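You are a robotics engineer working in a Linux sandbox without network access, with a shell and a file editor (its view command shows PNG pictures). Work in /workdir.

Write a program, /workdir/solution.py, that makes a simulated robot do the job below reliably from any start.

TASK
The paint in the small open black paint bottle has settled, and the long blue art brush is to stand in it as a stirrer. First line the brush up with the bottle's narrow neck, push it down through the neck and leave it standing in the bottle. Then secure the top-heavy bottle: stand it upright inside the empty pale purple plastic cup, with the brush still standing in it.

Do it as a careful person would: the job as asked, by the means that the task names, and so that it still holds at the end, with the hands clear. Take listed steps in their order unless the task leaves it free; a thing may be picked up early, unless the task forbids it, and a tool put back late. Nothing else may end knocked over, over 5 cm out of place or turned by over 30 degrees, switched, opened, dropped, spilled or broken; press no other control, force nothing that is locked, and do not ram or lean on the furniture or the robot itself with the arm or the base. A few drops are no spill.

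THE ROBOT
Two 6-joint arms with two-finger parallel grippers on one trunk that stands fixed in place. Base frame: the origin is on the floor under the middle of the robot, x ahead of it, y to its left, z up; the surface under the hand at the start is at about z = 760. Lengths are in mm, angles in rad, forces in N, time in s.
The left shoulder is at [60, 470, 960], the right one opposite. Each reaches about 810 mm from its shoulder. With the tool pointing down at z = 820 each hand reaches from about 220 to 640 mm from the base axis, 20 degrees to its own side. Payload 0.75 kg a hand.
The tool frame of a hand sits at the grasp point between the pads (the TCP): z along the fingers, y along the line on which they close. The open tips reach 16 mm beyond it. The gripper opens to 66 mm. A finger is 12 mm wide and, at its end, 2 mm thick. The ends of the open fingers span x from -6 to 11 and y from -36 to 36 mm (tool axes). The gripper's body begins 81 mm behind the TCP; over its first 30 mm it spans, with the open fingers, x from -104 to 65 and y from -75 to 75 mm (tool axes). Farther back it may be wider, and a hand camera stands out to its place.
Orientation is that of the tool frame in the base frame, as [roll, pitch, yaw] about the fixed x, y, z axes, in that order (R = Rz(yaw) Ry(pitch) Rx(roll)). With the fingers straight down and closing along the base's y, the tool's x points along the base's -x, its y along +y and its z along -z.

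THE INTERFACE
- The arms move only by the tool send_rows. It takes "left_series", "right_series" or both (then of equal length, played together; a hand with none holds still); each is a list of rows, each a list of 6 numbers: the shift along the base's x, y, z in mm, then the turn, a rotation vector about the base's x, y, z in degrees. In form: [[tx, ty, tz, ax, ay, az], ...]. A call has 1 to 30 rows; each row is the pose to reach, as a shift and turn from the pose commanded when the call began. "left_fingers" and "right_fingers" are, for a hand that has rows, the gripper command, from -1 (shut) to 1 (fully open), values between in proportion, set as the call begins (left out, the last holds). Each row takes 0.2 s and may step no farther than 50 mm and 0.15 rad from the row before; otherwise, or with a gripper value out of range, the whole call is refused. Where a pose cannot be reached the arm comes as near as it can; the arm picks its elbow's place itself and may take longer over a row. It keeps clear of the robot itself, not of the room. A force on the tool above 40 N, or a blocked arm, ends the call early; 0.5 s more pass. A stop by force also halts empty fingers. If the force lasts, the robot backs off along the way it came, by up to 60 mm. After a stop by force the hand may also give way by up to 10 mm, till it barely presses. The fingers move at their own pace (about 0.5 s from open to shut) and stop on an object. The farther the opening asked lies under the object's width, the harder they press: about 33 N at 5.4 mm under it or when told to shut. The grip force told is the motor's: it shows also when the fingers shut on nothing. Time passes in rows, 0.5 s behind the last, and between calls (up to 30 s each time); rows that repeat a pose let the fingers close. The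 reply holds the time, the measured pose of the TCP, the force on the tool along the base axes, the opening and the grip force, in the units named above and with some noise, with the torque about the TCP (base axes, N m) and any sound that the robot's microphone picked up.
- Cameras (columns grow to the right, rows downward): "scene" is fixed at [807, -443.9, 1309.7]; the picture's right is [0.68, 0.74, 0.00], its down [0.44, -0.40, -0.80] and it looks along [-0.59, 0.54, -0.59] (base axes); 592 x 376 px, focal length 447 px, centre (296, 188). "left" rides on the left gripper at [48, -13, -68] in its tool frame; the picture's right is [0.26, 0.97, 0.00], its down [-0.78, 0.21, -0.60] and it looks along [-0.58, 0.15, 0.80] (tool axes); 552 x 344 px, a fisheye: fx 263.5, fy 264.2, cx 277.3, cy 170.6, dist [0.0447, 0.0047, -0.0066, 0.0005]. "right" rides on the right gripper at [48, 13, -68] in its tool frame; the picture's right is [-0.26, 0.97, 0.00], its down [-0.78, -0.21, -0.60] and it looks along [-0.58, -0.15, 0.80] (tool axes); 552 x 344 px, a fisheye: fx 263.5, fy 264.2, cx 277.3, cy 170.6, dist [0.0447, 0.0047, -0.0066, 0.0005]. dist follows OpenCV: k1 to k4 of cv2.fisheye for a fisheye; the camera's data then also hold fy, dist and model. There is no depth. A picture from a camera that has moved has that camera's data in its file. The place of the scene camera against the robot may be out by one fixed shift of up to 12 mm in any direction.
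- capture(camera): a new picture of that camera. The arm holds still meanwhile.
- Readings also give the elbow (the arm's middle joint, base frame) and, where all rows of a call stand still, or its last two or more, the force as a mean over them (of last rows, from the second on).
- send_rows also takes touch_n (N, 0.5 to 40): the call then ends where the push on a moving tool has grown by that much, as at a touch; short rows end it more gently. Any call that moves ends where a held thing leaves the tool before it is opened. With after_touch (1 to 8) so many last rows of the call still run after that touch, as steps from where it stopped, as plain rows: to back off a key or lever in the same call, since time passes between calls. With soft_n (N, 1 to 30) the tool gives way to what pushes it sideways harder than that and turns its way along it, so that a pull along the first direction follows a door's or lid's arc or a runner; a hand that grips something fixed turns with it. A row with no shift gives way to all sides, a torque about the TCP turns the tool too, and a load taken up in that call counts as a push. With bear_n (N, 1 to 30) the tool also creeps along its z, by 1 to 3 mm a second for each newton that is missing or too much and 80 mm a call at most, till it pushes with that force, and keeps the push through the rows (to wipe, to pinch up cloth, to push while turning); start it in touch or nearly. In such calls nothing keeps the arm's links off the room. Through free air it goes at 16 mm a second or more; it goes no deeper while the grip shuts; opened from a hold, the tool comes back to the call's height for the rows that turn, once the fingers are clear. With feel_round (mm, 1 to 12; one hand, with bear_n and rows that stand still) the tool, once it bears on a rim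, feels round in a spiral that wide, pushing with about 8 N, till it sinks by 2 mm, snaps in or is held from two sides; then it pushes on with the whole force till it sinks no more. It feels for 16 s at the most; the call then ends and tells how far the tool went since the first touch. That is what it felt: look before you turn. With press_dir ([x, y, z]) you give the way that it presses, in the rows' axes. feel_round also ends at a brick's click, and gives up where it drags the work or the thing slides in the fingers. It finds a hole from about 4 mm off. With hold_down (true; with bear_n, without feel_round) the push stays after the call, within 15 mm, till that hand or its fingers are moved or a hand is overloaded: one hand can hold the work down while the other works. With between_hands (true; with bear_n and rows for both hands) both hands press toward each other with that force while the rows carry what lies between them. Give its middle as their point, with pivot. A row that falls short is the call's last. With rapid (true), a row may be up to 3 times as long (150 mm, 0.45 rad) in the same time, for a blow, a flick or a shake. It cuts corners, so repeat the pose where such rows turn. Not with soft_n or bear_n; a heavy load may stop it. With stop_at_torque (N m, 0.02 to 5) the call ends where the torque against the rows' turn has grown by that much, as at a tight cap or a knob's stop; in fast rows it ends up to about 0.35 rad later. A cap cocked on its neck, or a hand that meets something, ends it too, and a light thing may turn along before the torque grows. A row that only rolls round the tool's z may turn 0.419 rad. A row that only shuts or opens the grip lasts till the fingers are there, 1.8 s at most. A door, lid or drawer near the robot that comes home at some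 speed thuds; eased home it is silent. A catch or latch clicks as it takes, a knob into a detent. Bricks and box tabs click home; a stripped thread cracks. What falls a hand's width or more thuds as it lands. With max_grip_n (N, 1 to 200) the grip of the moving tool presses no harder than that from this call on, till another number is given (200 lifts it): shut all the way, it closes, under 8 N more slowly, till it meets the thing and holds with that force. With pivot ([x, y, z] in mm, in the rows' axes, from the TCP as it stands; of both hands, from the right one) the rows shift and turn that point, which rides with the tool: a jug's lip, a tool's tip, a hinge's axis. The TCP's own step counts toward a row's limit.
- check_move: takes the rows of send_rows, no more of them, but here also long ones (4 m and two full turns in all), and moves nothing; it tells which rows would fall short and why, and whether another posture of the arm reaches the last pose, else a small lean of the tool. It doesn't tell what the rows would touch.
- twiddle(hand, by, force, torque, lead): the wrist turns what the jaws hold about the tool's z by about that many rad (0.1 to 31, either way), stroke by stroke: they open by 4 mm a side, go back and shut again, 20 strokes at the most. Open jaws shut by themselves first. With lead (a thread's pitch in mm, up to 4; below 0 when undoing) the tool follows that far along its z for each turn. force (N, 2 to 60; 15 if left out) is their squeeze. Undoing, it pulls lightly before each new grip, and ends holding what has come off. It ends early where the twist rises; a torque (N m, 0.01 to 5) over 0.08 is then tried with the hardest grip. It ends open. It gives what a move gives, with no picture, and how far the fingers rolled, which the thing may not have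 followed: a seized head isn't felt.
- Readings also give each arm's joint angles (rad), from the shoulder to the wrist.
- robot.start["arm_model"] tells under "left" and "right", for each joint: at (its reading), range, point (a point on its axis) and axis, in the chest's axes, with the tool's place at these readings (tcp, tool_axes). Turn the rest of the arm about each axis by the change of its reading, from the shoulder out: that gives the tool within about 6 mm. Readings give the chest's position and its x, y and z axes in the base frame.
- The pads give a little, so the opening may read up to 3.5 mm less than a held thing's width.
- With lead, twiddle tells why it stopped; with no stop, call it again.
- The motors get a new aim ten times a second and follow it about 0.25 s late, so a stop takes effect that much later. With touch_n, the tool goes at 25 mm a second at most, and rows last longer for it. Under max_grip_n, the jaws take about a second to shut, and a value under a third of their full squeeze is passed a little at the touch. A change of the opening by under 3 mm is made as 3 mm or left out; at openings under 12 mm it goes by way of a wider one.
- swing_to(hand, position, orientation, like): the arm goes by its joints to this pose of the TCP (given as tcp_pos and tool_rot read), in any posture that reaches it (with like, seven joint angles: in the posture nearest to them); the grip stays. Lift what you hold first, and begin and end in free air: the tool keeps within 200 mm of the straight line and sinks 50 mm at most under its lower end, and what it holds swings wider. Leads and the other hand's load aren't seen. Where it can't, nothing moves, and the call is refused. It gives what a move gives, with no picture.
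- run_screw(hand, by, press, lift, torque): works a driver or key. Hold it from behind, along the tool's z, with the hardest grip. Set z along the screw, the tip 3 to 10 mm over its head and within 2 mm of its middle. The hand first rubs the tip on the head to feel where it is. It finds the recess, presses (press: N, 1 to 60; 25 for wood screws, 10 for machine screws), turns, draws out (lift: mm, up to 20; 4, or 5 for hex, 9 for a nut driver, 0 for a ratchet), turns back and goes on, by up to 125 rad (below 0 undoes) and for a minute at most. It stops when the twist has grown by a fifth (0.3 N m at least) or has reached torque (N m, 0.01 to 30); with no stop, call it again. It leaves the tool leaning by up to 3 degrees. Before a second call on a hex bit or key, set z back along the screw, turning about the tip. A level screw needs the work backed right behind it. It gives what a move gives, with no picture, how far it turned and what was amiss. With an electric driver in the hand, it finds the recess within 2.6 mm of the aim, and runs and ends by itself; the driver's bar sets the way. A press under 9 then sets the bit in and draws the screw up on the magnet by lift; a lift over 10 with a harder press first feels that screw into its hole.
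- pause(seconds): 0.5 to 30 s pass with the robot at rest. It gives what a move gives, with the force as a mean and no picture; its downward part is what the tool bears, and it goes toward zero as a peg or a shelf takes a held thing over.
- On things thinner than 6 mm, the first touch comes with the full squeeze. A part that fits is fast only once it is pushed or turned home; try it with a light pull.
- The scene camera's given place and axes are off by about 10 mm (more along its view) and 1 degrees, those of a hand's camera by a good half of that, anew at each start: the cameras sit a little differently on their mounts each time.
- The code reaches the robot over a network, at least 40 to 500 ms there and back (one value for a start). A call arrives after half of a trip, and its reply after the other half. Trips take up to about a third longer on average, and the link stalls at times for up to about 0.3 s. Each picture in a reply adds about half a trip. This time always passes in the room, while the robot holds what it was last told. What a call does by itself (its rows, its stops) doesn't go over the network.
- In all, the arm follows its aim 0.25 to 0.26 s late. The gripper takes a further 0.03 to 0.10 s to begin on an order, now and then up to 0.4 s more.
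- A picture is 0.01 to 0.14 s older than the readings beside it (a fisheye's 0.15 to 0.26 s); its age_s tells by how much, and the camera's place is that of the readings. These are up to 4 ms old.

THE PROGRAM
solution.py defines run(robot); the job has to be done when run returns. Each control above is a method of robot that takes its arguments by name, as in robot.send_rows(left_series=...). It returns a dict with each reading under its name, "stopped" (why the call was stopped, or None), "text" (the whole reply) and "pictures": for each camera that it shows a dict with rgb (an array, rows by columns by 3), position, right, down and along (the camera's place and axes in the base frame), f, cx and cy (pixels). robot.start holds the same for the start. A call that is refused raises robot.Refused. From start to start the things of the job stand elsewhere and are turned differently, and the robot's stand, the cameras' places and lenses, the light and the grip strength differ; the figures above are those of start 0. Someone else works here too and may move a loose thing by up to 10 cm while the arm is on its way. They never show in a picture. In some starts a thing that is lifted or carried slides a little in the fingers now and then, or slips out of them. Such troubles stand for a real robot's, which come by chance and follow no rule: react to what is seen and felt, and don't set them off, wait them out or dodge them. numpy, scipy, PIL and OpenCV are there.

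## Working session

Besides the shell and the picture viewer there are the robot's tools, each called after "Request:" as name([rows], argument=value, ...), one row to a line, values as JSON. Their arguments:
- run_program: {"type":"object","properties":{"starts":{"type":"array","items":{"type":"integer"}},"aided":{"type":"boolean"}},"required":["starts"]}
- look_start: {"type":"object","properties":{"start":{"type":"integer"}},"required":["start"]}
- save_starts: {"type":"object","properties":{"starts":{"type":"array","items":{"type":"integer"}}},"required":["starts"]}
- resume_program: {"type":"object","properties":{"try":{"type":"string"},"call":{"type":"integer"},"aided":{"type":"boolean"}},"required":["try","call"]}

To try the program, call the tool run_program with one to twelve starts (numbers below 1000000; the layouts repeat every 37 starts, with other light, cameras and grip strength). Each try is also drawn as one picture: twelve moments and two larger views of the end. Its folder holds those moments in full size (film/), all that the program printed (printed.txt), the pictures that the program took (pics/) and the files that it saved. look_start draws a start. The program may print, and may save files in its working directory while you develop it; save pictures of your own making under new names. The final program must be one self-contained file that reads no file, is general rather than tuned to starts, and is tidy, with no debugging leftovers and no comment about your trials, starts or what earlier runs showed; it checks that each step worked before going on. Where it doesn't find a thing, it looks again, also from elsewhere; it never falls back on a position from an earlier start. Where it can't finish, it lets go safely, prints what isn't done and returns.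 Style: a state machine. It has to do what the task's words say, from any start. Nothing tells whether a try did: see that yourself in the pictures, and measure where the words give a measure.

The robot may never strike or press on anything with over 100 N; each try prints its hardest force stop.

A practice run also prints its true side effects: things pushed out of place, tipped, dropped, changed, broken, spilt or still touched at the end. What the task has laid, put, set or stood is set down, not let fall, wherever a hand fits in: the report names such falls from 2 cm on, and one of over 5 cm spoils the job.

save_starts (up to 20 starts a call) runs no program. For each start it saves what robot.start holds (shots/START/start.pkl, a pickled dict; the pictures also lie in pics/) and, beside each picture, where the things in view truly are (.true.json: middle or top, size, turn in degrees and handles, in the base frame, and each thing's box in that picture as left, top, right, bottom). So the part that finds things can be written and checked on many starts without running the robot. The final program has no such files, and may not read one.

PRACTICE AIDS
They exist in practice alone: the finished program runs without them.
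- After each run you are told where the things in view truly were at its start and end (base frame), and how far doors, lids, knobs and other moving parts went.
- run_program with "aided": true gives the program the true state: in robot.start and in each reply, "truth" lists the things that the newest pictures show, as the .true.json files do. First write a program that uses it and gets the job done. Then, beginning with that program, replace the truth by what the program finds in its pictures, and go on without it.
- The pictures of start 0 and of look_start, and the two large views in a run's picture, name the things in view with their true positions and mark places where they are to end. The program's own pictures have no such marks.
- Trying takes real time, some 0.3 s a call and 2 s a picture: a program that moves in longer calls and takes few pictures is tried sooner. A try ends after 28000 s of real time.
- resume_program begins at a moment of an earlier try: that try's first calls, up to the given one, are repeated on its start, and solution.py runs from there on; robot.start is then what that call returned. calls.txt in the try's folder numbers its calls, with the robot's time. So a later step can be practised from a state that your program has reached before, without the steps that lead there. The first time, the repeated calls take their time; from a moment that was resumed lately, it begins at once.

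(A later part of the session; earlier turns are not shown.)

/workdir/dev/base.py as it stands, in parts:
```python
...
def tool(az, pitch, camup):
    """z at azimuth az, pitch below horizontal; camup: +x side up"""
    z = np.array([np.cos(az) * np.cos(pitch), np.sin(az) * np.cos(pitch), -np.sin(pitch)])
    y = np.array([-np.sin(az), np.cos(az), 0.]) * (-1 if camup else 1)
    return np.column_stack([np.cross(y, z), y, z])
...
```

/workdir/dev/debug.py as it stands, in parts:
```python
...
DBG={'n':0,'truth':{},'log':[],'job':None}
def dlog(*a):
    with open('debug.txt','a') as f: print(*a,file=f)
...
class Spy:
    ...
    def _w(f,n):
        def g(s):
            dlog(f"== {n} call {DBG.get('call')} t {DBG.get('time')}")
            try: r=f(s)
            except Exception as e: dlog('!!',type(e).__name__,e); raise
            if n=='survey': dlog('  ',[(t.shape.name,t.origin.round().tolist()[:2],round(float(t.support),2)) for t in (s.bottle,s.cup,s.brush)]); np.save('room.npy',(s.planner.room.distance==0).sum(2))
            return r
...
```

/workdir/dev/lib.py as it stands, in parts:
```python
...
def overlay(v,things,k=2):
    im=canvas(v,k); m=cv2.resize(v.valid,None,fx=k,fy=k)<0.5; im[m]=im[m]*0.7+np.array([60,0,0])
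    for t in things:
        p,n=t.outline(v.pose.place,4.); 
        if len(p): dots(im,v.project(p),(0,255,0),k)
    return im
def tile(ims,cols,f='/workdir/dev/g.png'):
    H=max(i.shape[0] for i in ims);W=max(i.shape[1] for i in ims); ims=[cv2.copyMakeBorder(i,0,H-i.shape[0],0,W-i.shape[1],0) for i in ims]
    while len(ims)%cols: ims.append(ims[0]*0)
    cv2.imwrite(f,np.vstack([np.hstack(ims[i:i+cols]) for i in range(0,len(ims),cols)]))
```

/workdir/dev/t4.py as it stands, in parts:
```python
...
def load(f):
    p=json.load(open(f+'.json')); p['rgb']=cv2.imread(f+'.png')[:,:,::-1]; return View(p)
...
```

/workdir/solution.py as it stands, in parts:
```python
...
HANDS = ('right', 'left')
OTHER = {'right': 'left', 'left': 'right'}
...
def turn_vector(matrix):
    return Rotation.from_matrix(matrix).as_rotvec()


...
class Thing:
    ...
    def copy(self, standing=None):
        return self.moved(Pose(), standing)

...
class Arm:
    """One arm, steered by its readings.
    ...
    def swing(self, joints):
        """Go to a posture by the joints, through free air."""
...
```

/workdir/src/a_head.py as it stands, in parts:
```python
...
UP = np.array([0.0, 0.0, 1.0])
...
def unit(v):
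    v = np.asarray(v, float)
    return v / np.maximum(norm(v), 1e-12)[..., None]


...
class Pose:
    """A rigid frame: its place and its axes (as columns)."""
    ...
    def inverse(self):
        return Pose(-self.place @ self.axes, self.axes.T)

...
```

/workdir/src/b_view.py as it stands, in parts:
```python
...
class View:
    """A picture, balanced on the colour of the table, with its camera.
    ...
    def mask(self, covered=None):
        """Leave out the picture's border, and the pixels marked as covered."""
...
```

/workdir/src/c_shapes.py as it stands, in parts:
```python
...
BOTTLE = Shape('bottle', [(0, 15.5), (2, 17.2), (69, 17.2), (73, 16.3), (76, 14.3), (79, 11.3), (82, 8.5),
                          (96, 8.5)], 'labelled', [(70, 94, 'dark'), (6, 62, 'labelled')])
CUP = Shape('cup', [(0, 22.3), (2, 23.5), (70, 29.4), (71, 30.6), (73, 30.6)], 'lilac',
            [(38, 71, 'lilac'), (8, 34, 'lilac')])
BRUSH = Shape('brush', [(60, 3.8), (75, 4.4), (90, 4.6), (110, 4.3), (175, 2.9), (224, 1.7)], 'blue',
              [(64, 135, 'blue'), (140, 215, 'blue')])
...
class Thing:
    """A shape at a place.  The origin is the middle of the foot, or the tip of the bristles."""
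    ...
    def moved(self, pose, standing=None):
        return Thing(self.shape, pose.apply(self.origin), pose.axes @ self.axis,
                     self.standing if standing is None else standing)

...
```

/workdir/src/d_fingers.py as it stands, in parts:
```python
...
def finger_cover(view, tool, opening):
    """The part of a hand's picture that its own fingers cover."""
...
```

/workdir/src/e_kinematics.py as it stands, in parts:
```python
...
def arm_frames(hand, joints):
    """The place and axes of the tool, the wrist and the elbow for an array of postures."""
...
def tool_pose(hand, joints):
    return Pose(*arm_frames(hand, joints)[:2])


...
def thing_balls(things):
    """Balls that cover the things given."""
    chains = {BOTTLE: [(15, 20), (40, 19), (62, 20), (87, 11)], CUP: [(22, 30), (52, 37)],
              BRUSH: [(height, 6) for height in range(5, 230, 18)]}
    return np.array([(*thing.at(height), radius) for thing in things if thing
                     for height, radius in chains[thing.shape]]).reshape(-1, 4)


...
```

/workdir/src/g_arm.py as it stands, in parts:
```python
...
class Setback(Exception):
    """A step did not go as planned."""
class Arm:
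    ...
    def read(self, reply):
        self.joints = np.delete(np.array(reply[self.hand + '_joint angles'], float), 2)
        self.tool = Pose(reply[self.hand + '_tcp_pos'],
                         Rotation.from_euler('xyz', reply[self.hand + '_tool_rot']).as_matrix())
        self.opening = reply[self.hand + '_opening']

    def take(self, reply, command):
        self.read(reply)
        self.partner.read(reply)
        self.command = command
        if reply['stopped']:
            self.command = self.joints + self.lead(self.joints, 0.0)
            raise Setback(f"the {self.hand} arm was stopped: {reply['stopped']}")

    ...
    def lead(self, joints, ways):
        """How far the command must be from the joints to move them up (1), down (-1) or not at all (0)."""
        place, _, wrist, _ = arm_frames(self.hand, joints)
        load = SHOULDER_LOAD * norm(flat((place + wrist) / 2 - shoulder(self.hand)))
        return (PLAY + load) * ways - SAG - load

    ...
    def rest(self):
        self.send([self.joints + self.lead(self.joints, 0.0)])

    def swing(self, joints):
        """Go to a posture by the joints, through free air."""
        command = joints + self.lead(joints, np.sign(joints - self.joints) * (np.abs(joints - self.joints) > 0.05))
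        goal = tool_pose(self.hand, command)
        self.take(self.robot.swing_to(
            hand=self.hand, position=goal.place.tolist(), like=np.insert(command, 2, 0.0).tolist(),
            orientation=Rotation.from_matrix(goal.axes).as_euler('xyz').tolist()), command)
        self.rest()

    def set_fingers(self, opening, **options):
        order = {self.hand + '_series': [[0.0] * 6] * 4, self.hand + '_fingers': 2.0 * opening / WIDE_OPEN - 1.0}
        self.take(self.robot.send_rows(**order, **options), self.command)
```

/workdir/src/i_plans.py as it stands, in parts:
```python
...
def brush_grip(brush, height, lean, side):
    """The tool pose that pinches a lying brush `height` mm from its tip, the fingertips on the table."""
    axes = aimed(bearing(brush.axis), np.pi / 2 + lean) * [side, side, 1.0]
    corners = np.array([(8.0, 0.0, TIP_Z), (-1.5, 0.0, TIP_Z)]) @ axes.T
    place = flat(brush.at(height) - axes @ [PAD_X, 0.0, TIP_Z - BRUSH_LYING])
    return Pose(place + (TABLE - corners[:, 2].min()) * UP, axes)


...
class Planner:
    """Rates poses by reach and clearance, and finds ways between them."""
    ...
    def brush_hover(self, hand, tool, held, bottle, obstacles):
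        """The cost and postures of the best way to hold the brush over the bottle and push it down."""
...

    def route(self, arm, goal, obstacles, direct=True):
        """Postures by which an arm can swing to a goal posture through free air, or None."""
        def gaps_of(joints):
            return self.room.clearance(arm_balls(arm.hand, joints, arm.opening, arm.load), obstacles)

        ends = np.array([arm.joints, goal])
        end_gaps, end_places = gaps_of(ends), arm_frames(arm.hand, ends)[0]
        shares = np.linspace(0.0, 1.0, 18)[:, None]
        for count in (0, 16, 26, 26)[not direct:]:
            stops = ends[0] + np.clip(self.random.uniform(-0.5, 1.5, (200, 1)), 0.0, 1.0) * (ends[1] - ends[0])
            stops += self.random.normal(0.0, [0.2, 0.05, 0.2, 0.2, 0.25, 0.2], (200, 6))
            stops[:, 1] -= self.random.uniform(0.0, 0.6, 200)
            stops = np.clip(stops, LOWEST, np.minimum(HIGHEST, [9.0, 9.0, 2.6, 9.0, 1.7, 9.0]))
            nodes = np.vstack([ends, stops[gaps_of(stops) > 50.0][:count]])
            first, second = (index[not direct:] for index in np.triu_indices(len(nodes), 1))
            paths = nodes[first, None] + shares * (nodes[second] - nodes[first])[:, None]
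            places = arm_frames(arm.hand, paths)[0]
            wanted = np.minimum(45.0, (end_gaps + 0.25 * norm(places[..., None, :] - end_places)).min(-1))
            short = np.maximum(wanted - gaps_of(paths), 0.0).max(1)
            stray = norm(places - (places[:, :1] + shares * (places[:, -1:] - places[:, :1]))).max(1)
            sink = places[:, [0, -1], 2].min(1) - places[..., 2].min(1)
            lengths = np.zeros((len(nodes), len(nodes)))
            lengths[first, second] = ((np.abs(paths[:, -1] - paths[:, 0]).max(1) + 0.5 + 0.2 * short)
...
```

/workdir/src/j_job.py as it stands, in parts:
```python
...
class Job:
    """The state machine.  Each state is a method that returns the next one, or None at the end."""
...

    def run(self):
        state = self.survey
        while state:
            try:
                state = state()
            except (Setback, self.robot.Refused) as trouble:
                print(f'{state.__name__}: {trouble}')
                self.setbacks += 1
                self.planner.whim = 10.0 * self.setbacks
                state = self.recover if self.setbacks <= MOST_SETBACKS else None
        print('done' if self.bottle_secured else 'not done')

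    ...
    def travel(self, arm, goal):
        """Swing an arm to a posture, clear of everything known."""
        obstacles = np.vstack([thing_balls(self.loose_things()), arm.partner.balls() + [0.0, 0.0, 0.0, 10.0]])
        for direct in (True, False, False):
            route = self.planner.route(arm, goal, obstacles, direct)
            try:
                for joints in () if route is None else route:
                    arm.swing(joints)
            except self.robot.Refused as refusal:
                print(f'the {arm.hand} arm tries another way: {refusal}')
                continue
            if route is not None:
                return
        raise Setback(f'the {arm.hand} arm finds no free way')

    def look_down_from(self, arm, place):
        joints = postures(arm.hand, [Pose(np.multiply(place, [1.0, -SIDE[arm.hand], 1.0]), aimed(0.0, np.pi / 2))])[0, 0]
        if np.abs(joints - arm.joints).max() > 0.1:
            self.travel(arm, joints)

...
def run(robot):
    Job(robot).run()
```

View /workdir/runs/012_start5/film.png

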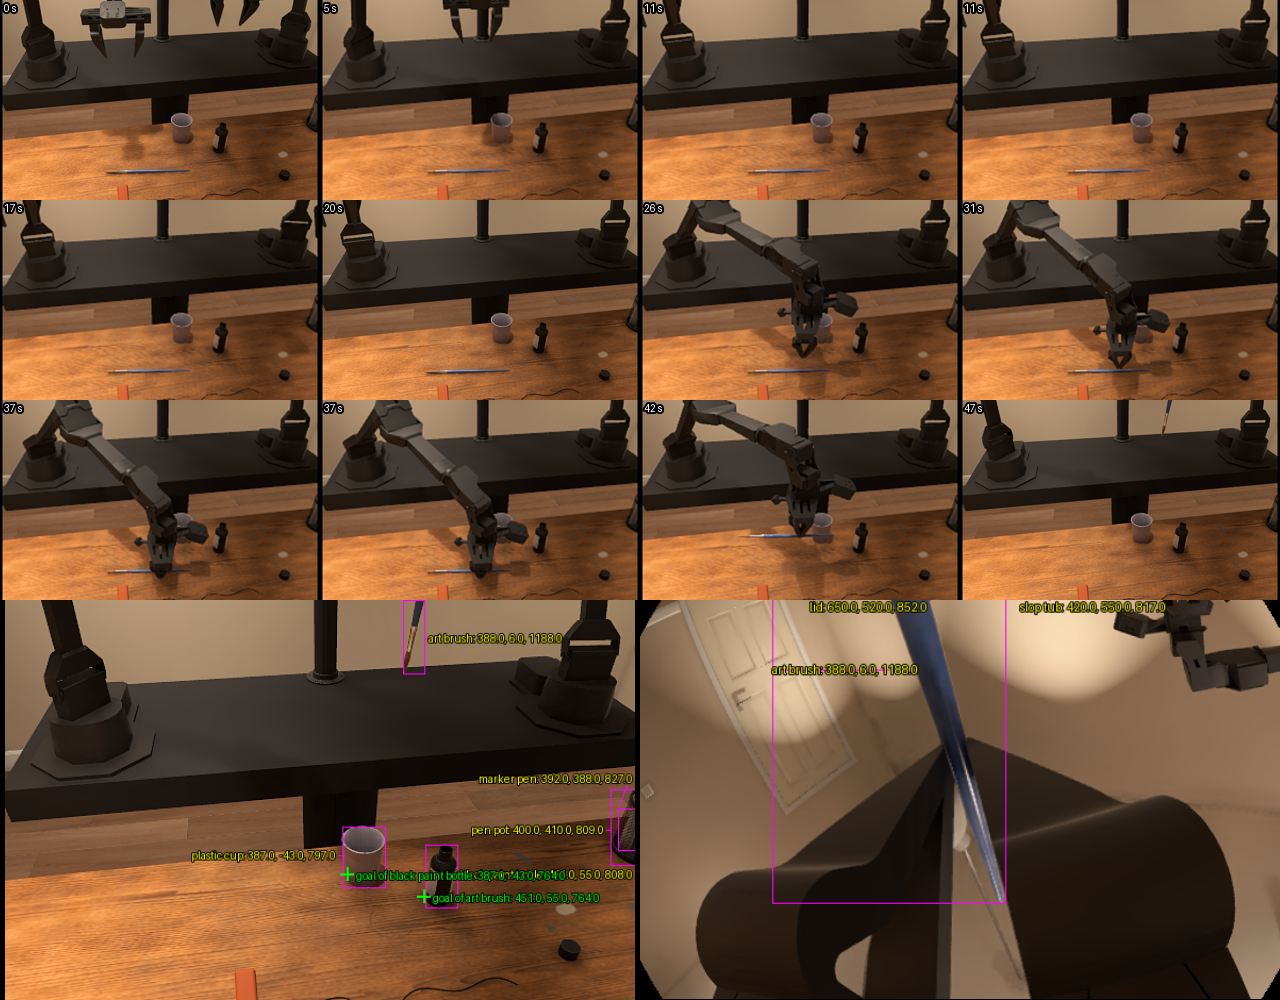

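```bash
cd /workdir && cat > dev/t17.py <<'E'
exec(open('/workdir/dev/lib.py').read())
brush=Thing(BRUSH,[495.8,-269.1,764.7],unit([503.5-495.8,-126.3+269.1,0]))
bottle=Thing(BOTTLE,[450,61,760],UP); cup=Thing(CUP,[388,-38,760],UP)
pose=brush_grip(brush,140,0,1.0); held=brush.moved(pose.inverse())
P=Planner()
c,j=P.brush_hover('right',pose,held,bottle,thing_balls([bottle,cup]))
print(c,j)
for q in j: t=tool_pose('right',q); print(t.place,t.axes[:,2],t.axes[:,0], arm_frames('right',q)[2:])
E
python dev/t17.py; cat dev/exp_common.py; cat dev/e6.py
```

```text
26.749117965079524 [[ 1.17  0.61  1.36  1.22 -0.9  -1.05]
 [ 1.17  0.89  1.4   1.03 -1.03 -0.7 ]
 [ 1.29  0.78  1.64  1.07 -1.17 -0.62]]
[ 439.38   57.14 1054.  ] [0.94 0.34 0.  ] [ 0. -0. -1.] (array([ 251.72,  -11.17, 1054.  ]), array([ 145.27, -265.93, 1171.32]))
[439.38  57.14 907.  ] [0.94 0.34 0.  ] [ 0. -0. -1.] (array([251.72, -11.17, 907.  ]), array([ 164.22, -220.58, 1103.19]))
[373.6   33.19 907.  ] [0.94 0.34 0.  ] [ 0.  0. -1.] (array([185.95, -35.11, 907.  ]), array([ 130.51, -226.53, 1131.24]))
import time
class X:
    def __init__(s, robot):
        s.robot=robot; s.r=robot.start; s.log=[]; s.truth={}
        s.note('start',s.r)
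    def note(s,tag,r):
        if 'left_tcp_pos' in r: s.r=r
        for t in r.get('truth',[]) if isinstance(r.get('truth',[]),list) else r['truth'].get('things',[]):
            s.truth[t['name']]=t
        s.log.append((tag,r))
    def save(s): pickle.dump(s.log,open('log.pkl','wb'))
    def move(s,hand,p,R,step=30,hold=1,tag='',**kw):
        p0,R0=pose(s.r,hand); d=np.array(p)-p0; w=logr(R@R0.T)
        n=int(np.ceil(max(np.linalg.norm(d)/step,np.linalg.norm(w)/0.13,1)))
        rows=[list(d*(i+1)/n)+list(np.degrees(w)*(i+1)/n) for i in range(n)]
        rows+= [rows[-1]]*hold
        r=s.robot.send_rows(**{hand+'_series':[[float(v) for v in x] for x in rows]},**kw); s.note('move'+tag,r)
        s.show(hand,p,R,tag)
    def show(s,hand,p,R,tag=''):
        p1,R1=pose(s.r,hand); r=s.r
        print(tag,hand,'t',r['time'],'err',np.round(p1-p,1),np.round(np.degrees(logr(R1@R.T)),2),'F',r[hand+'_force'],'op',r[hand+'_opening'],r['stopped'],list(r.get('pictures',{})))
    def swing(s,hand,p,R,k=0):
        q=ik(hand,np.array(p,float),R)[k]; print('q',np.round(q,2))
        r=s.robot.swing_to(hand=hand,position=[float(v) for v in p],orientation=[float(v) for v in rpy(R)],like=[float(v) for v in np.insert(q,2,0)]); s.note('swing',r); s.show(hand,p,R,'swing'); print(np.round(q6(r,hand),2))
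    def cap(s,c,tag=''):
        r=s.robot.capture(camera=c); s.note('cap'+tag,r); return r['pictures'][c]
import pickle
def run(robot):
    np.set_printoptions(linewidth=200,suppress=True,precision=1)
    A={h:Arm(robot,h) for h in HANDS}; log=[]
    a=A['right']
    A['left'].swing(postures('left',[Pose([300,350,1100],aimed(0,np.pi/2))])[0,0])
    a.swing(postures('right',[Pose([350,-150,1100],aimed(0,np.pi/2))])[0,0])
    def rp(r): return Pose(r['right_tcp_pos'],Rotation.from_euler('xyz',r['right_tool_rot']).as_matrix())
    def send(tag,d,n=1,hold=1,**kw):
        p0=rp(a.reply); rows=[[*(np.array(d)*t).tolist(),0,0,0] for t in np.arange(1,n+1)/n]
        a.read(robot.send_rows(right_series=rows+rows[-1:]*hold,**kw)); p1=rp(a.reply)
        log.append((tag,p1.place-p0.place-d,1000*turn_vector(p1.axes@p0.axes.T),a.reply['time']))
    g=Pose([450,60,1200],aimed(0.5,0.2)); Q=postures('right',[g])[:,0]; q=Q[np.nanargmin(np.abs(Q-a.joints).max(1))]
    a.swing(q)
    for tag,d,n,hold,kw,N in (('zero',[0,0,0],1,1,{},8),('zero8',[0,0,0],1,7,{},6),('down5',[0,0,-5],1,1,{},14),('down5 slow',[0,0,-5],6,3,{},10),('down5 nohold',[0,0,-5],1,0,{},10),('down20',[0,0,-20],3,1,{},6),('down5 touch',[0,0,-5],1,1,{'touch_n':35},8)):
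        a.swing(q); send('x',[0,0,-30],2)
        for k in range(N): send(tag,d,n,hold,**kw)
        R=[r for r in log if r[0]==tag]; E=np.array([np.r_[r[1],r[2]] for r in R])
        print(tag,'step sd',E.std(0),'cum sd',np.cumsum(E-E.mean(0),0).std(0),'mean',E.mean(0))
    for k in range(3):
        a.read(robot.pause(seconds=3)); print(a.reply['right_tcp_pos'],a.reply['right_tool_rot'])
    pickle.dump(log,open('log.pkl','wb'))
```

```bash
cd /workdir && cat > dev/e7.py <<'E'
def run(robot):
    np.set_printoptions(linewidth=200,suppress=True,precision=2)
    print(list(robot.start.keys()))
    A={h:Arm(robot,h) for h in HANDS}
    for h in HANDS: A[h].partner=A[OTHER[h]]
    a=A['right']; print(a.joints)
    goal=np.array([1.17,0.61,1.36,1.22,-0.9,-1.05])
    def sw(q):
        try: a.swing(np.array(q)); print('ok',np.array(q),a.joints); return True
        except robot.Refused as e: print('refused',np.array(q),e); return False
    g=tool_pose('right',goal)
    r=robot.check_move(right_series=[[*map(float,g.place-a.tool.place),*map(float,np.degrees(turn_vector(g.axes@a.tool.axes.T)))]])
    print(r['text'][:600])
    if not sw(goal):
        q0=a.joints.copy()
        for s in (0.1,0.3,0.5,0.7,0.9,1.0): sw(q0+s*(goal-q0))
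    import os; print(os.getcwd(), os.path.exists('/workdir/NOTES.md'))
E
cat src/[a-g]*.py dev/e7.py > solution.py
```

```text
(no output)
```

Request:
resume_program(try="012_start5", call=41)

```text
start 5: the program ran to its end; ended at 58 s after 14 calls; force stops 0; side effects: brush is still touched; picture: runs/013_start5/film.png
truly, at the start (base frame, mm): art brush middle [499.0, -158.0, 765.0], turned -97.0 degrees; paint black top [451.0, 55.0, 764.0], turned -95.0 degrees; black paint bottle middle [451.0, 55.0, 808.0], turned -95.0 degrees; lilac cup top [387.0, -43.0, 764.0], turned -75.0 degrees; plastic cup middle [387.0, -43.0, 797.0], turned -75.0 degrees; punch lever middle [643.0, -220.0, 826.0], turned to -0.0 degrees (shut 0.0, open 24.0); marker pen middle [392.0, 388.0, 827.0], turned 90.0 degrees; marker pen middle [377.0, 402.0, 827.0], turned 90.0 degrees; black lacing cord middle [610.0, -55.0, 761.0]; lever punch middle [652.0, -220.0, 782.0], turned 90.0 degrees; pen pot middle [400.0, 410.0, 809.0], turned 90.0 degrees; awl middle [668.0, -92.0, 767.0], turned -93.0 degrees; lid middle [570.0, 190.0, 768.0], turned 90.0 degrees; cork piercing mat middle [645.0, -385.0, 764.0], turned 90.0 degrees
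truly, at the end (base frame, mm): art brush middle [450.0, 58.0, 1016.0], turned 116.0 degrees; paint black top [451.0, 55.0, 764.0], turned -95.0 degrees; black paint bottle middle [451.0, 55.0, 808.0], turned -95.0 degrees; lilac cup top [387.0, -43.0, 764.0], turned -75.0 degrees; plastic cup middle [387.0, -43.0, 797.0], turned -75.0 degrees; marker pen middle [377.0, 402.0, 827.0], turned 90.0 degrees; marker pen middle [392.0, 388.0, 827.0], turned 90.0 degrees; pen pot middle [400.0, 410.0, 809.0], turned 90.0 degrees; lid middle [570.0, 190.0, 768.0], turned 90.0 degrees; black lacing cord middle [610.0, -55.0, 761.0]; slop tub middle [420.0, 550.0, 817.0], turned 90.0 degrees; mask cut-out middle [645.0, 45.0, 761.0], turned -180.0 degrees; awl middle [668.0, -92.0, 767.0], turned -93.0 degrees; ball of twine middle [530.0, 400.0, 795.0], turned 90.0 degrees; punch lever middle [643.0, -220.0, 826.0], turned to -0.0 degrees (shut 0.0, open 24.0); rinse jar middle [770.0, 84.0, 813.0], turned 90.0 degrees
truly, parts that move: punch lever turns from 0 (shut) to 24 (open) degrees: -0 at the start, -0 to -0 on the way, -0 at the end
['stopped', 'text', 'time', 'left_tcp_pos', 'left_tool_rot', 'left_force', 'left_ft_torque', 'left_opening', 'left_grasp_force', 'left_joint angles', 'left_elbow', 'right_tcp_pos', 'right_tool_rot', 'right_force', 'right_ft_torque', 'right_opening', 'right_grasp_force', 'right_joint angles', 'right_elbow', "right joints allow a turn about the tool's z of", 'chest position', 'chest axes', 'pictures', 'arm_model']
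[ 0.94  0.04  1.57  0.9   0.08 -0.9 ]
every row is in reach
refused [ 1.17  0.61  1.36  1.22 -0.9  -1.05] it found no way there; nothing moved
ok [ 0.96  0.1   1.55  0.93 -0.02 -0.91] [ 0.95  0.1   1.56  0.87 -0.01 -0.85]
ok [ 1.01  0.21  1.51  1.   -0.21 -0.94] [ 1.    0.21  1.51  0.98 -0.21 -0.93]
ok [ 1.05  0.33  1.47  1.06 -0.41 -0.97] [ 1.05  0.33  1.48  1.08 -0.41 -0.99]
ok [ 1.1   0.44  1.42  1.12 -0.61 -1.  ] [ 1.1   0.44  1.42  1.14 -0.61 -1.02]
ok [ 1.15  0.55  1.38  1.19 -0.8  -1.03] [ 1.14  0.56  1.39  1.19 -0.81 -1.03]
ok [ 1.17  0.61  1.36  1.22 -0.9  -1.05] [ 1.17  0.61  1.37  1.22 -0.9  -1.04]
/workdir/runs/013_start5 True
```

```bash
cd /workdir && python - <<'E'
import re
p='src/g_arm.py'; s=open(p).read()
old=s[s.index("    def swing(self, joints):"):s.index("    def set_fingers")]
new='''    def swing(self, joints, splits=3):
        """Go to a posture by the joints, through free air.  A swing that is refused is made in halves."""
        command = joints + self.lead(joints, np.sign(joints - self.joints) * (np.abs(joints - self.joints) > 0.05))
        goal = tool_pose(self.hand, command)
        try:
            self.take(self.robot.swing_to(
                hand=self.hand, position=goal.place.tolist(), like=np.insert(command, 2, 0.0).tolist(),
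                orientation=Rotation.from_matrix(goal.axes).as_euler('xyz').tolist()), command)
        except self.robot.Refused as refusal:
            if not splits:
                raise Setback(f'the {self.hand} arm cannot swing: {refusal}')
            self.swing((self.joints + joints) / 2, splits - 1)
            self.swing(joints, splits - 1)

'''
s=s.replace(old,new); open(p,'w').write(s)
p='src/j_job.py'; s=open(p).read()
old=s[s.index("        for direct in (True, False, False):"):s.index("    def look_down_from")]
new='''        route = self.planner.route(arm, goal, obstacles)
        if route is None:
            raise Setback(f'the {arm.hand} arm finds no free way')
        for joints in route:
            arm.swing(joints)
        arm.rest()

'''
s=s.replace(old,new); open(p,'w').write(s)
p='src/i_plans.py'; s=open(p).read()
s=s.replace("def route(self, arm, goal, obstacles, direct=True):","def route(self, arm, goal, obstacles):").replace("(0, 16, 26, 26)[not direct:]","(0, 16, 26, 26, 36)").replace("first, second = (index[not direct:] for index in np.triu_indices(len(nodes), 1))","first, second = np.triu_indices(len(nodes), 1)")
open(p,'w').write(s)
p='dev/debug.py'; s=open(p).read()
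s=s.replace('''            dlog(f"== {n} call {DBG.get('call')} t {DBG.get('time')}")
''','''            dlog(f"== {n} call {DBG.get('call')} t {DBG.get('time')}")
            with open(f"state_{DBG.get('call') or 0}.pkl",'wb') as fh: PK(fh).dump((n,s))
''')
old=s[s.index("def run(robot):"):]
new='''class PK(pickle.Pickler):
    def persistent_id(s,o):
        if isinstance(o,Spy): return 'ROBOT'
        if isinstance(o,Shape): return o.name.upper()
        if isinstance(o,type) and globals().get(o.__name__) is o and o.__module__==Job.__module__: return o.__name__
class UP_(pickle.Unpickler):
    def persistent_load(s,k): return DBG['robot'] if k=='ROBOT' else globals()[k]
def run(robot):
    import os
    spy=DBG['robot']=Spy(robot)
    try:
        if robot.start['time']>0.5:
            f=open('/workdir/dev/resume.txt').read().strip(); n,job=UP_(open(f,'rb')).load(); spy.calls=DBG['call']=int(f.split('_')[-1][:-4]); job.run(getattr(job,n))
        else: job=Job(spy); job.run(job.survey)
    finally: pickle.dump(DBG['log'],open('log.pkl','wb'))
'''
s=s.replace(old,new); open(p,'w').write(s)
p='src/j_job.py'; s=open(p).read()
s=s.replace("""    def run(self):
        state = self.survey
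""","""    def run(self, state):
""").replace("    Job(robot).run()\n","    job = Job(robot)\n    job.run(job.survey)\n")
open(p,'w').write(s)
E
./mk d
```

```text
1588 solution.py
```

Request:
run_program(starts=[5], aided=true)

```text
start 5: the program ran to its end; ended at 33 s after 31 calls; force stops 0; side effects: none; picture: runs/014_start5/film.png
truly, at the start (base frame, mm): art brush middle [499.0, -158.0, 765.0], turned -97.0 degrees; paint black top [451.0, 55.0, 764.0], turned -95.0 degrees; black paint bottle middle [451.0, 55.0, 808.0], turned -95.0 degrees; lilac cup top [387.0, -43.0, 764.0], turned -75.0 degrees; plastic cup middle [387.0, -43.0, 797.0], turned -75.0 degrees; punch lever middle [643.0, -220.0, 826.0], turned to -0.0 degrees (shut 0.0, open 24.0); marker pen middle [392.0, 388.0, 827.0], turned 90.0 degrees; marker pen middle [377.0, 402.0, 827.0], turned 90.0 degrees; black lacing cord middle [610.0, -55.0, 761.0]; lever punch middle [652.0, -220.0, 782.0], turned 90.0 degrees; pen pot middle [400.0, 410.0, 809.0], turned 90.0 degrees; awl middle [668.0, -92.0, 767.0], turned -93.0 degrees; lid middle [570.0, 190.0, 768.0], turned 90.0 degrees; cork piercing mat middle [645.0, -385.0, 764.0], turned 90.0 degrees
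truly, at the end (base frame, mm): art brush middle [542.0, -103.0, 765.0], turned -94.0 degrees; paint black top [451.0, 55.0, 764.0], turned -95.0 degrees; black paint bottle middle [451.0, 55.0, 808.0], turned -95.0 degrees; lilac cup top [387.0, -43.0, 764.0], turned -75.0 degrees; black lacing cord middle [610.0, -55.0, 761.0]; awl middle [668.0, -92.0, 767.0], turned -93.0 degrees; plastic cup middle [387.0, -43.0, 797.0], turned -75.0 degrees; mask cut-out middle [645.0, 45.0, 761.0], turned -180.0 degrees; punch lever middle [643.0, -220.0, 826.0], turned to -0.0 degrees (shut 0.0, open 24.0); lever punch middle [652.0, -220.0, 782.0], turned 90.0 degrees; marker pen cap middle [377.0, 402.0, 877.0], turned 90.0 degrees; long eyelash yarn middle [793.0, -71.0, 761.0]; plastic card middle [786.0, 1.0, 767.0], turned 90.0 degrees; marker pen cap middle [392.0, 388.0, 877.0], turned 90.0 degrees; lid middle [570.0, 190.0, 768.0], turned 90.0 degrees; paint palette middle [800.0, -24.0, 765.0], turned 90.0 degrees
truly, parts that move: punch lever turns from 0 (shut) to 24 (open) degrees: -0 at the start, -0 to -0 on the way, -0 at the end; punch pin slides from 0 (shut) to 6 (open) mm: -0 at the start, -0 to -0 on the way, -0 at the end
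pick_brush: the right arm has no straight way to its goal
not done
```

```bash
cd /workdir && sed -n '/== line_up/,$p' runs/014_start5/debug.txt | cut -c1-220
```

```text
(no output)
```

```bash
cd /workdir && sed -n '/== pick_brush/,$p' runs/014_start5/debug.txt | cut -c1-220
```

```text
== pick_brush call 21 t 20.1
  [21] brush_pick (np.float64(91.91389921861119), 'right', (155.0, np.float64(-0.2617993877991494), 1.0)) 
  [22] swing r [ 59  71 118  22 110 -96] at [ 503.5 -128.1  863.8] err [ 0.4 -1.5 -0.7] 
  M0 [24] brush [ 495.3 -266.7  764.7] sup 1.00 hand err [0.  0.2 7.9] [-0.1  0.  -0.1]
  [25] move r to [ 503.5 -123.8  813.1] err [ 0.6 -0.6 -1.6] 
  [27] set_fingers r 40.0 -> 39.9 
  M1 [28] brush [ 541.4 -222.7  764.7] sup 0.79 hand err [-1.  -1.2  1. ] [-0.9  0.  -0.2]
  [29] move r to [540.6 -70.4 791. ] err [-0.   0.9 -1.5] 
  M2 [31] brush [ 544.3 -212.2  764.7] sup 0.92 hand err [-0.1 -0.3  4.5] [-0.1 -0.   0. ]
!! Setback the right arm has no straight way to its goal
== recover call 31 t 33.2
```

View /workdir/runs/014_start5/film.png

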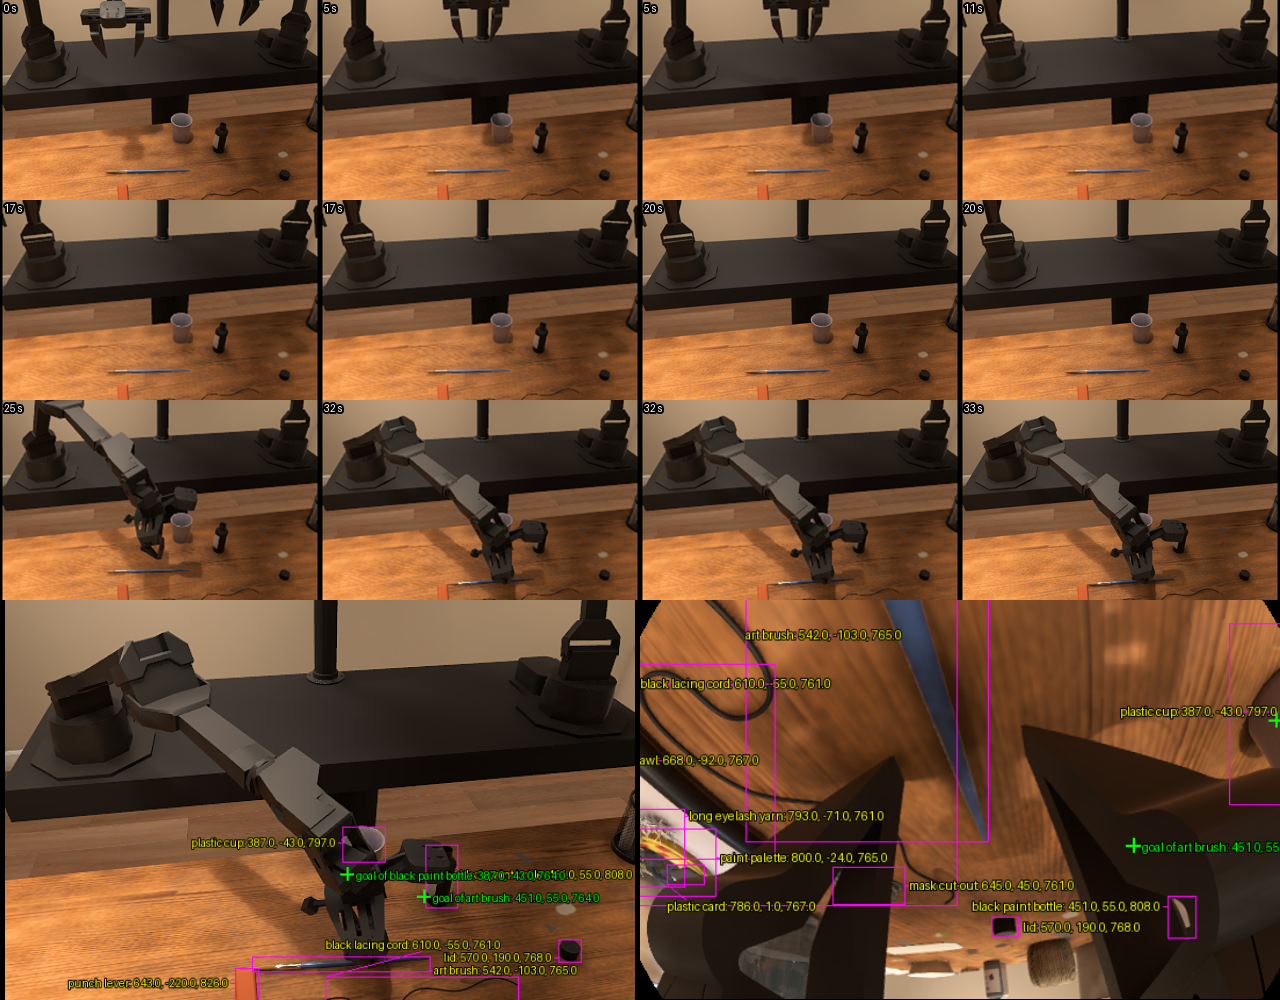

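Request:
run_program(starts=[25,3], aided=true)

```text
start 25: the program ran to its end; ended at 67 s after 51 calls; force stops 0; side effects: brush is still touched; picture: runs/015_start25/film.png
truly, at the start (base frame, mm): art brush middle [457.0, -134.0, 765.0], turned -91.0 degrees; paint black top [453.0, 60.0, 764.0], turned 43.0 degrees; black paint bottle middle [453.0, 60.0, 808.0], turned 43.0 degrees; lilac cup top [298.0, 3.0, 764.0], turned 108.0 degrees; marker pen cap middle [342.0, 288.0, 877.0], turned 90.0 degrees; plastic cup middle [298.0, 3.0, 797.0], turned 108.0 degrees; marker pen cap middle [327.0, 302.0, 877.0], turned 90.0 degrees; marker pen middle [342.0, 288.0, 827.0], turned 90.0 degrees; marker pen middle [327.0, 302.0, 827.0], turned 90.0 degrees; pen pot middle [350.0, 310.0, 809.0], turned 90.0 degrees; black lacing cord middle [560.0, -155.0, 761.0]; lid middle [520.0, 90.0, 768.0], turned 90.0 degrees; punch lever middle [593.0, -320.0, 826.0], turned to -0.0 degrees (shut 0.0, open 24.0); ball of twine middle [480.0, 300.0, 795.0], turned 90.0 degrees; mask cut-out middle [595.0, -55.0, 761.0], turned -180.0 degrees; awl middle [618.0, -192.0, 767.0], turned -93.0 degrees
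truly, at the end (base frame, mm): art brush middle [435.0, 75.0, 1001.0], turned 22.0 degrees; paint black top [453.0, 60.0, 764.0], turned 43.0 degrees; black paint bottle middle [453.0, 60.0, 808.0], turned 43.0 degrees; lilac cup top [298.0, 3.0, 764.0], turned 108.0 degrees; marker pen cap middle [342.0, 288.0, 877.0], turned 90.0 degrees; marker pen cap middle [327.0, 302.0, 877.0], turned 90.0 degrees; marker pen middle [342.0, 288.0, 827.0], turned 90.0 degrees; pen pot middle [350.0, 310.0, 809.0], turned 90.0 degrees; ball of twine middle [480.0, 300.0, 795.0], turned 90.0 degrees; plastic cup middle [298.0, 3.0, 797.0], turned 108.0 degrees; lid middle [520.0, 90.0, 768.0], turned 90.0 degrees; slop tub middle [370.0, 450.0, 817.0], turned 90.0 degrees; blank tag middle [660.0, 195.0, 761.0], turned 90.0 degrees; mask cut-out middle [595.0, -55.0, 761.0], turned -180.0 degrees; lid middle [600.0, 420.0, 852.0], turned 90.0 degrees; grey paint bottle middle [600.0, 420.0, 808.0], turned 90.0 degrees
truly, parts that move: punch lever turns from 0 (shut) to 24 (open) degrees: -0 at the start, -0 to -0 on the way, -0 at the end; punch pin slides from 0 (shut) to 6 (open) mm: -0 at the start, -0 to -0 on the way, -0 at the end
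line_up: the brush is not where it was expected
not done

start 3: the program ran to its end; ended at 33 s after 28 calls; force stops 0; side effects: none; picture: runs/015_start3/film.png
truly, at the start (base frame, mm): art brush middle [368.0, -207.0, 765.0], turned 178.0 degrees; paint black top [382.0, 142.0, 764.0], turned 28.0 degrees; black paint bottle middle [382.0, 142.0, 808.0], turned 28.0 degrees; lilac cup top [298.0, 23.0, 764.0], turned 174.0 degrees; marker pen cap middle [342.0, 338.0, 877.0], turned 90.0 degrees; marker pen cap middle [327.0, 352.0, 877.0], turned 90.0 degrees; ball of twine middle [480.0, 350.0, 795.0], turned 90.0 degrees; marker pen middle [342.0, 338.0, 827.0], turned 90.0 degrees; marker pen middle [327.0, 352.0, 827.0], turned 90.0 degrees; pen pot middle [350.0, 360.0, 809.0], turned 90.0 degrees; lid middle [520.0, 140.0, 768.0], turned 90.0 degrees; plastic cup middle [298.0, 23.0, 797.0], turned 174.0 degrees; lid middle [600.0, 470.0, 852.0], turned 90.0 degrees; slop tub middle [370.0, 500.0, 817.0], turned 90.0 degrees; blank tag middle [660.0, 245.0, 761.0], turned 90.0 degrees; grey paint bottle middle [600.0, 470.0, 808.0], turned 90.0 degrees
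truly, at the end (base frame, mm): art brush middle [374.0, -126.0, 765.0], turned 157.0 degrees; paint black top [382.0, 142.0, 764.0], turned 28.0 degrees; black paint bottle middle [382.0, 142.0, 808.0], turned 28.0 degrees; lilac cup top [298.0, 23.0, 764.0], turned 174.0 degrees; black lacing cord middle [560.0, -105.0, 761.0]; punch lever middle [593.0, -270.0, 826.0], turned to -0.0 degrees (shut 0.0, open 24.0); lever punch middle [602.0, -270.0, 782.0], turned 90.0 degrees; awl middle [618.0, -142.0, 767.0], turned -93.0 degrees; marker pen cap middle [327.0, 352.0, 877.0], turned 90.0 degrees; punch pin middle [643.0, -270.0, 787.0], slid to -0.0 (shut 0.0, open 6.0); plastic cup middle [298.0, 23.0, 797.0], turned 174.0 degrees; marker pen cap middle [342.0, 338.0, 877.0], turned 90.0 degrees; mask cut-out middle [595.0, -5.0, 761.0], turned -180.0 degrees; cork piercing mat middle [595.0, -435.0, 764.0], turned 90.0 degrees; marker pen middle [342.0, 338.0, 827.0], turned 90.0 degrees; slop tub middle [370.0, 500.0, 817.0], turned 90.0 degrees
truly, parts that move: punch lever turns from 0 (shut) to 24 (open) degrees: -0 at the start, -0 to -0 on the way, -0 at the end; punch pin slides from 0 (shut) to 6 (open) mm: -0 at the start, -0 to -0 on the way, -0 at the end
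pick_brush: the brush is not where it was expected
not done
```

```bash
cd /workdir && for d in runs/015* runs/016*; do echo $d; sed -n '/== pick_brush/,$p' $d/debug.txt | cut -c1-220; done
```

```text
runs/015_start25
== pick_brush call 21 t 24.1
  [21] brush_pick (np.float64(18.911819147935294), 'right', (155.0, np.float64(-0.2617993877991494), 1.0)) 
  [22] swing r [  65   62  134   24  103 -101] at [ 458.5 -113.8  865.2] err [ 0.7 -0.2  0.7] 
  M0 [24] brush [ 447.8 -246.   764.7] sup 1.00 hand err [0.1 0.  0.5] [ 1.  -0.1  0.1]
  [25] move r to [ 454.9 -102.9  820.5] err [ 0.  -0.2 -1.1] 
  [27] set_fingers r 40.0 -> 39.9 
  M1 [28] brush [ 449.2 -245.3  764.7] sup 0.99 hand err [-0.1 -0.   1.3] [ 1.9 -0.1  0. ]
  [29] move r to [458.1 -94.4 790.7] err [0.9 0.2 0.5] 
  M2 [31] brush [ 451.6 -243.6  764.7] sup 0.87 hand err [-0.1 -0.1  5.4] [ 0.6 -0.  -0. ]
  [32] move r to [460.5 -88.9 776.1] err [1.7 0.6 4.2] 
  [33] move r to [460.5 -88.9 772.6] err [2.4 0.5 7.5] 
  [35] set_fingers r 0.0 -> 4.9 
  [36] move r to [463.7 -87.7 911.1] err [ 0.  -0.1 -1. ] 
== line_up call 37 t 48.8
  [38] swing r [ 64  50 129  -6  51 -43] at [572.7 -91.4 995.9] err [-0.4  0.  -1.9] 
  [39] swing r [ 60  36 143 -31 -15   2] at [ 594.   -94.1 1136.6] err [-1.5  1.4 -0.2] 
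  [39] swing r [ 60  36 143 -31 -15   2] at [ 594.   -94.1 1136.6] err [-1.5  1.4 -0.2] 
  [40] swing r [ 80  59 156 -51 -92  44] at [ 450.1   48.2 1065.8] err [-0.4 -0.3 -0.2] 
  [42] move r to [ 450.5   48.5 1051. ] err [-0.1 -0.  -0.6] 
  [43] viewpoints True 
  [44] swing l [ 24  72 129 142 162 112] at [492.  161.9 990.8] err [ 0.3  0.  -2.3] 
  [47] swing l [ 30  18 154  98 154  54] at [ 393.8  194.8 1094.2] err [0.1 0.  3.1] 
  [48] swing l [ 76   2 200  10  60 -19] at [369.5 162.8 959.2] err [0.3 0.1 4.6] 
  M3 [46, 50] FAILED the brush is not where it was expected
!! Setback the brush is not where it was expected
== recover call 50 t 67.0
runs/015_start3
== pick_brush call 21 t 22.5
  [21] brush_pick (np.float64(19.548028357207905), 'right', (140.0, np.float64(0.0), 1.0)) 
  [22] swing r [ 66  38 171   0 105  69] at [ 398.6 -209.2  867.7] err [ 0.9 -0.5  1.7] 
  M0 [24] brush [ 254.6 -205.7  764.7] sup 0.95 hand err [0.  0.2 8.7] [0.  1.6 0.1]
  [25] move r to [ 397.3 -214.9  812.3] err [-0.   0.6  0.4] 
  [27] set_fingers r 40.0 -> 40.0 
  M1 [28] FAILED the brush is not where it was expected
!! Setback the brush is not where it was expected
== recover call 28 t 32.6
runs/016*sed: can't read runs/016*/debug.txt: No such file or directory
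```

```bash
cd /workdir && ls runs/015_start25/pics | head -30 && cat >> dev/lib.py <<'E'
SH={'bottle':BOTTLE,'cup':CUP,'brush':BRUSH}
def mkthing(t): 
    if t is None: return None
    x=Thing(SH[t[0]],t[1],t[2],t[3]); x.support=t[4]; return x
def mkview(run,i,final=False):
    n,cam,meta=i['pic']; f=glob.glob(f'{run}/pics/*_{cam}.png'); f=[x for x in f if int(x.split('/')[-1].split('_')[0])==n][0]
    p=dict(meta); p['rgb']=cv2.imread(f)[:,:,::-1]; v=View(p,i['wood']); v.given=Pose(*i['given']); v.pose=Pose(*i['pose']) if final else v.given; v.drift=Pose(*i['drift'])
    if i['tool']:
        v.tool=Pose(*i['tool']); v.pivot=v.tool.place; v.slack=(10.,.06); v.mask(finger_cover(v,v.tool,i['opening']))
    return v
def record(run,m,final=False):
    run=run if run.startswith('/') else glob.glob(f'/workdir/runs/{run}*')[0]
    r=pickle.load(open(run+'/log.pkl','rb'))[m]; return r,[mkview(run,i,final) for i in r['views']]
E
cat > dev/m.py <<'E'
exec(open('/workdir/dev/lib.py').read())
ims=[]
for m in sys.argv[2:]:
    r,vs=record(sys.argv[1],int(m),True)
    ts=[mkthing(t) for t in (r['out'] or [r['base'],r['other']]) if t]
    for v in vs: ims.append(overlay(v,[t if t.standing else t.moved(v.drift) for t in ts],2)[:, 100:-100])
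if len(ims)>2: ims=[cv2.resize(i,None,fx=.75,fy=.75,interpolation=cv2.INTER_AREA) for i in ims]
tile(ims,2 if len(ims)>1 else 1)
E
python dev/m.py 015_start25 3
```

```text
000_left.json
000_left.png
000_right.json
000_right.png
000_scene.json
000_scene.png
007_right.json
007_right.png
010_right.json
010_right.png
018_left.json
018_left.png
021_left.json
021_left.png
025_scene.json
025_scene.png
029_right.json
029_right.png
034_right.json
034_right.png
037_right.json
037_right.png
057_left.json
057_left.png
062_left.json
062_left.pngTraceback (most recent call last):
  File "/workdir/dev/m.py", line 4, in <module>
    r,vs=record(sys.argv[1],int(m),True)
         ~~~~~~^^^^^^^^^^^^^^^^^^^^^^^^^
  File "<string>", line 43, in record
  File "<string>", line 36, in mkview
IndexError: list index out of range
```

View /workdir/dev/g.png

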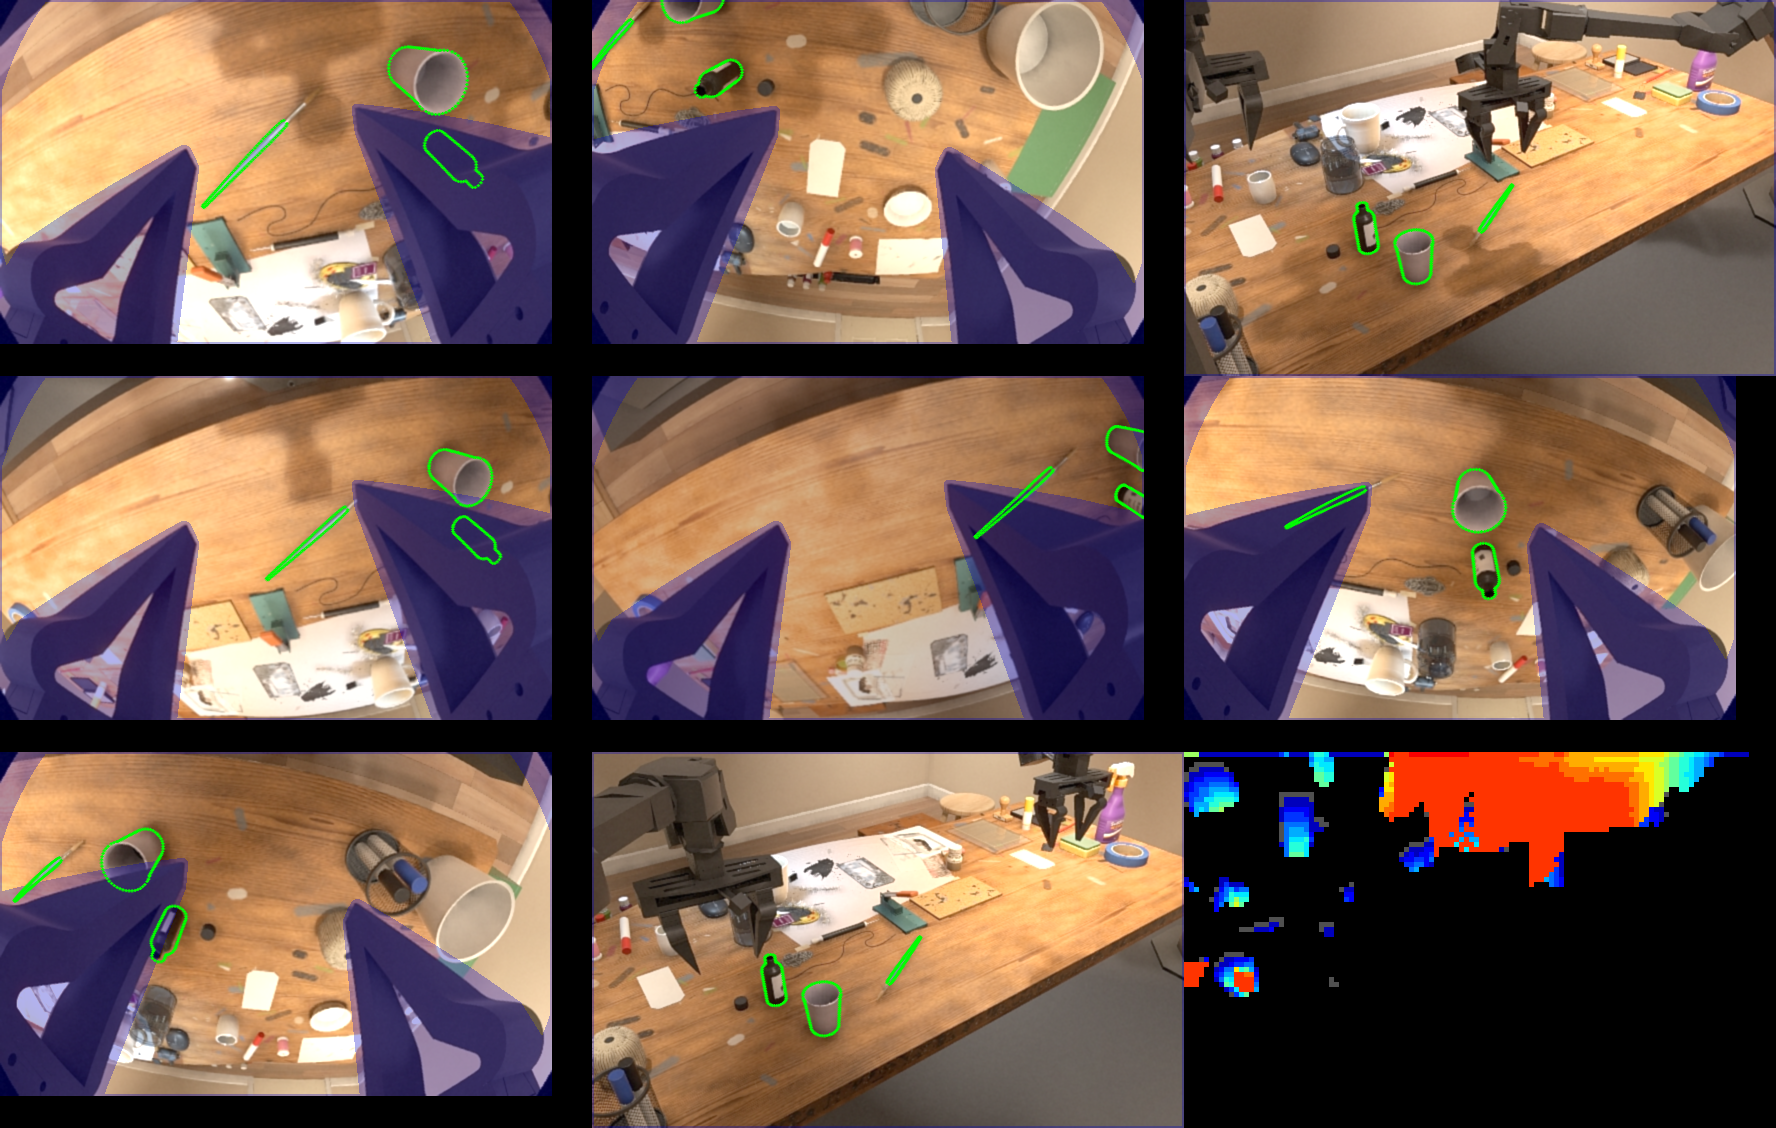

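```bash
cd /workdir && python - <<'E'
p='dev/lib.py'; s=open(p).read()
s=s.replace("""f=glob.glob(f'{run}/pics/*_{cam}.png'); f=[x for x in f if int(x.split('/')[-1].split('_')[0])==n][0]""",
"""caps=[int(l.split()[0]) for l in open(run+'/calls.txt') if l.strip().endswith('capture')]; f=[x for x in sorted(glob.glob(f'{run}/pics/*.png')) if '/000_' not in x][caps.index(n)-len(caps)]""")
open(p,'w').write(s)
E
python dev/m.py 015_start25 3
```

```text
(no output)
```

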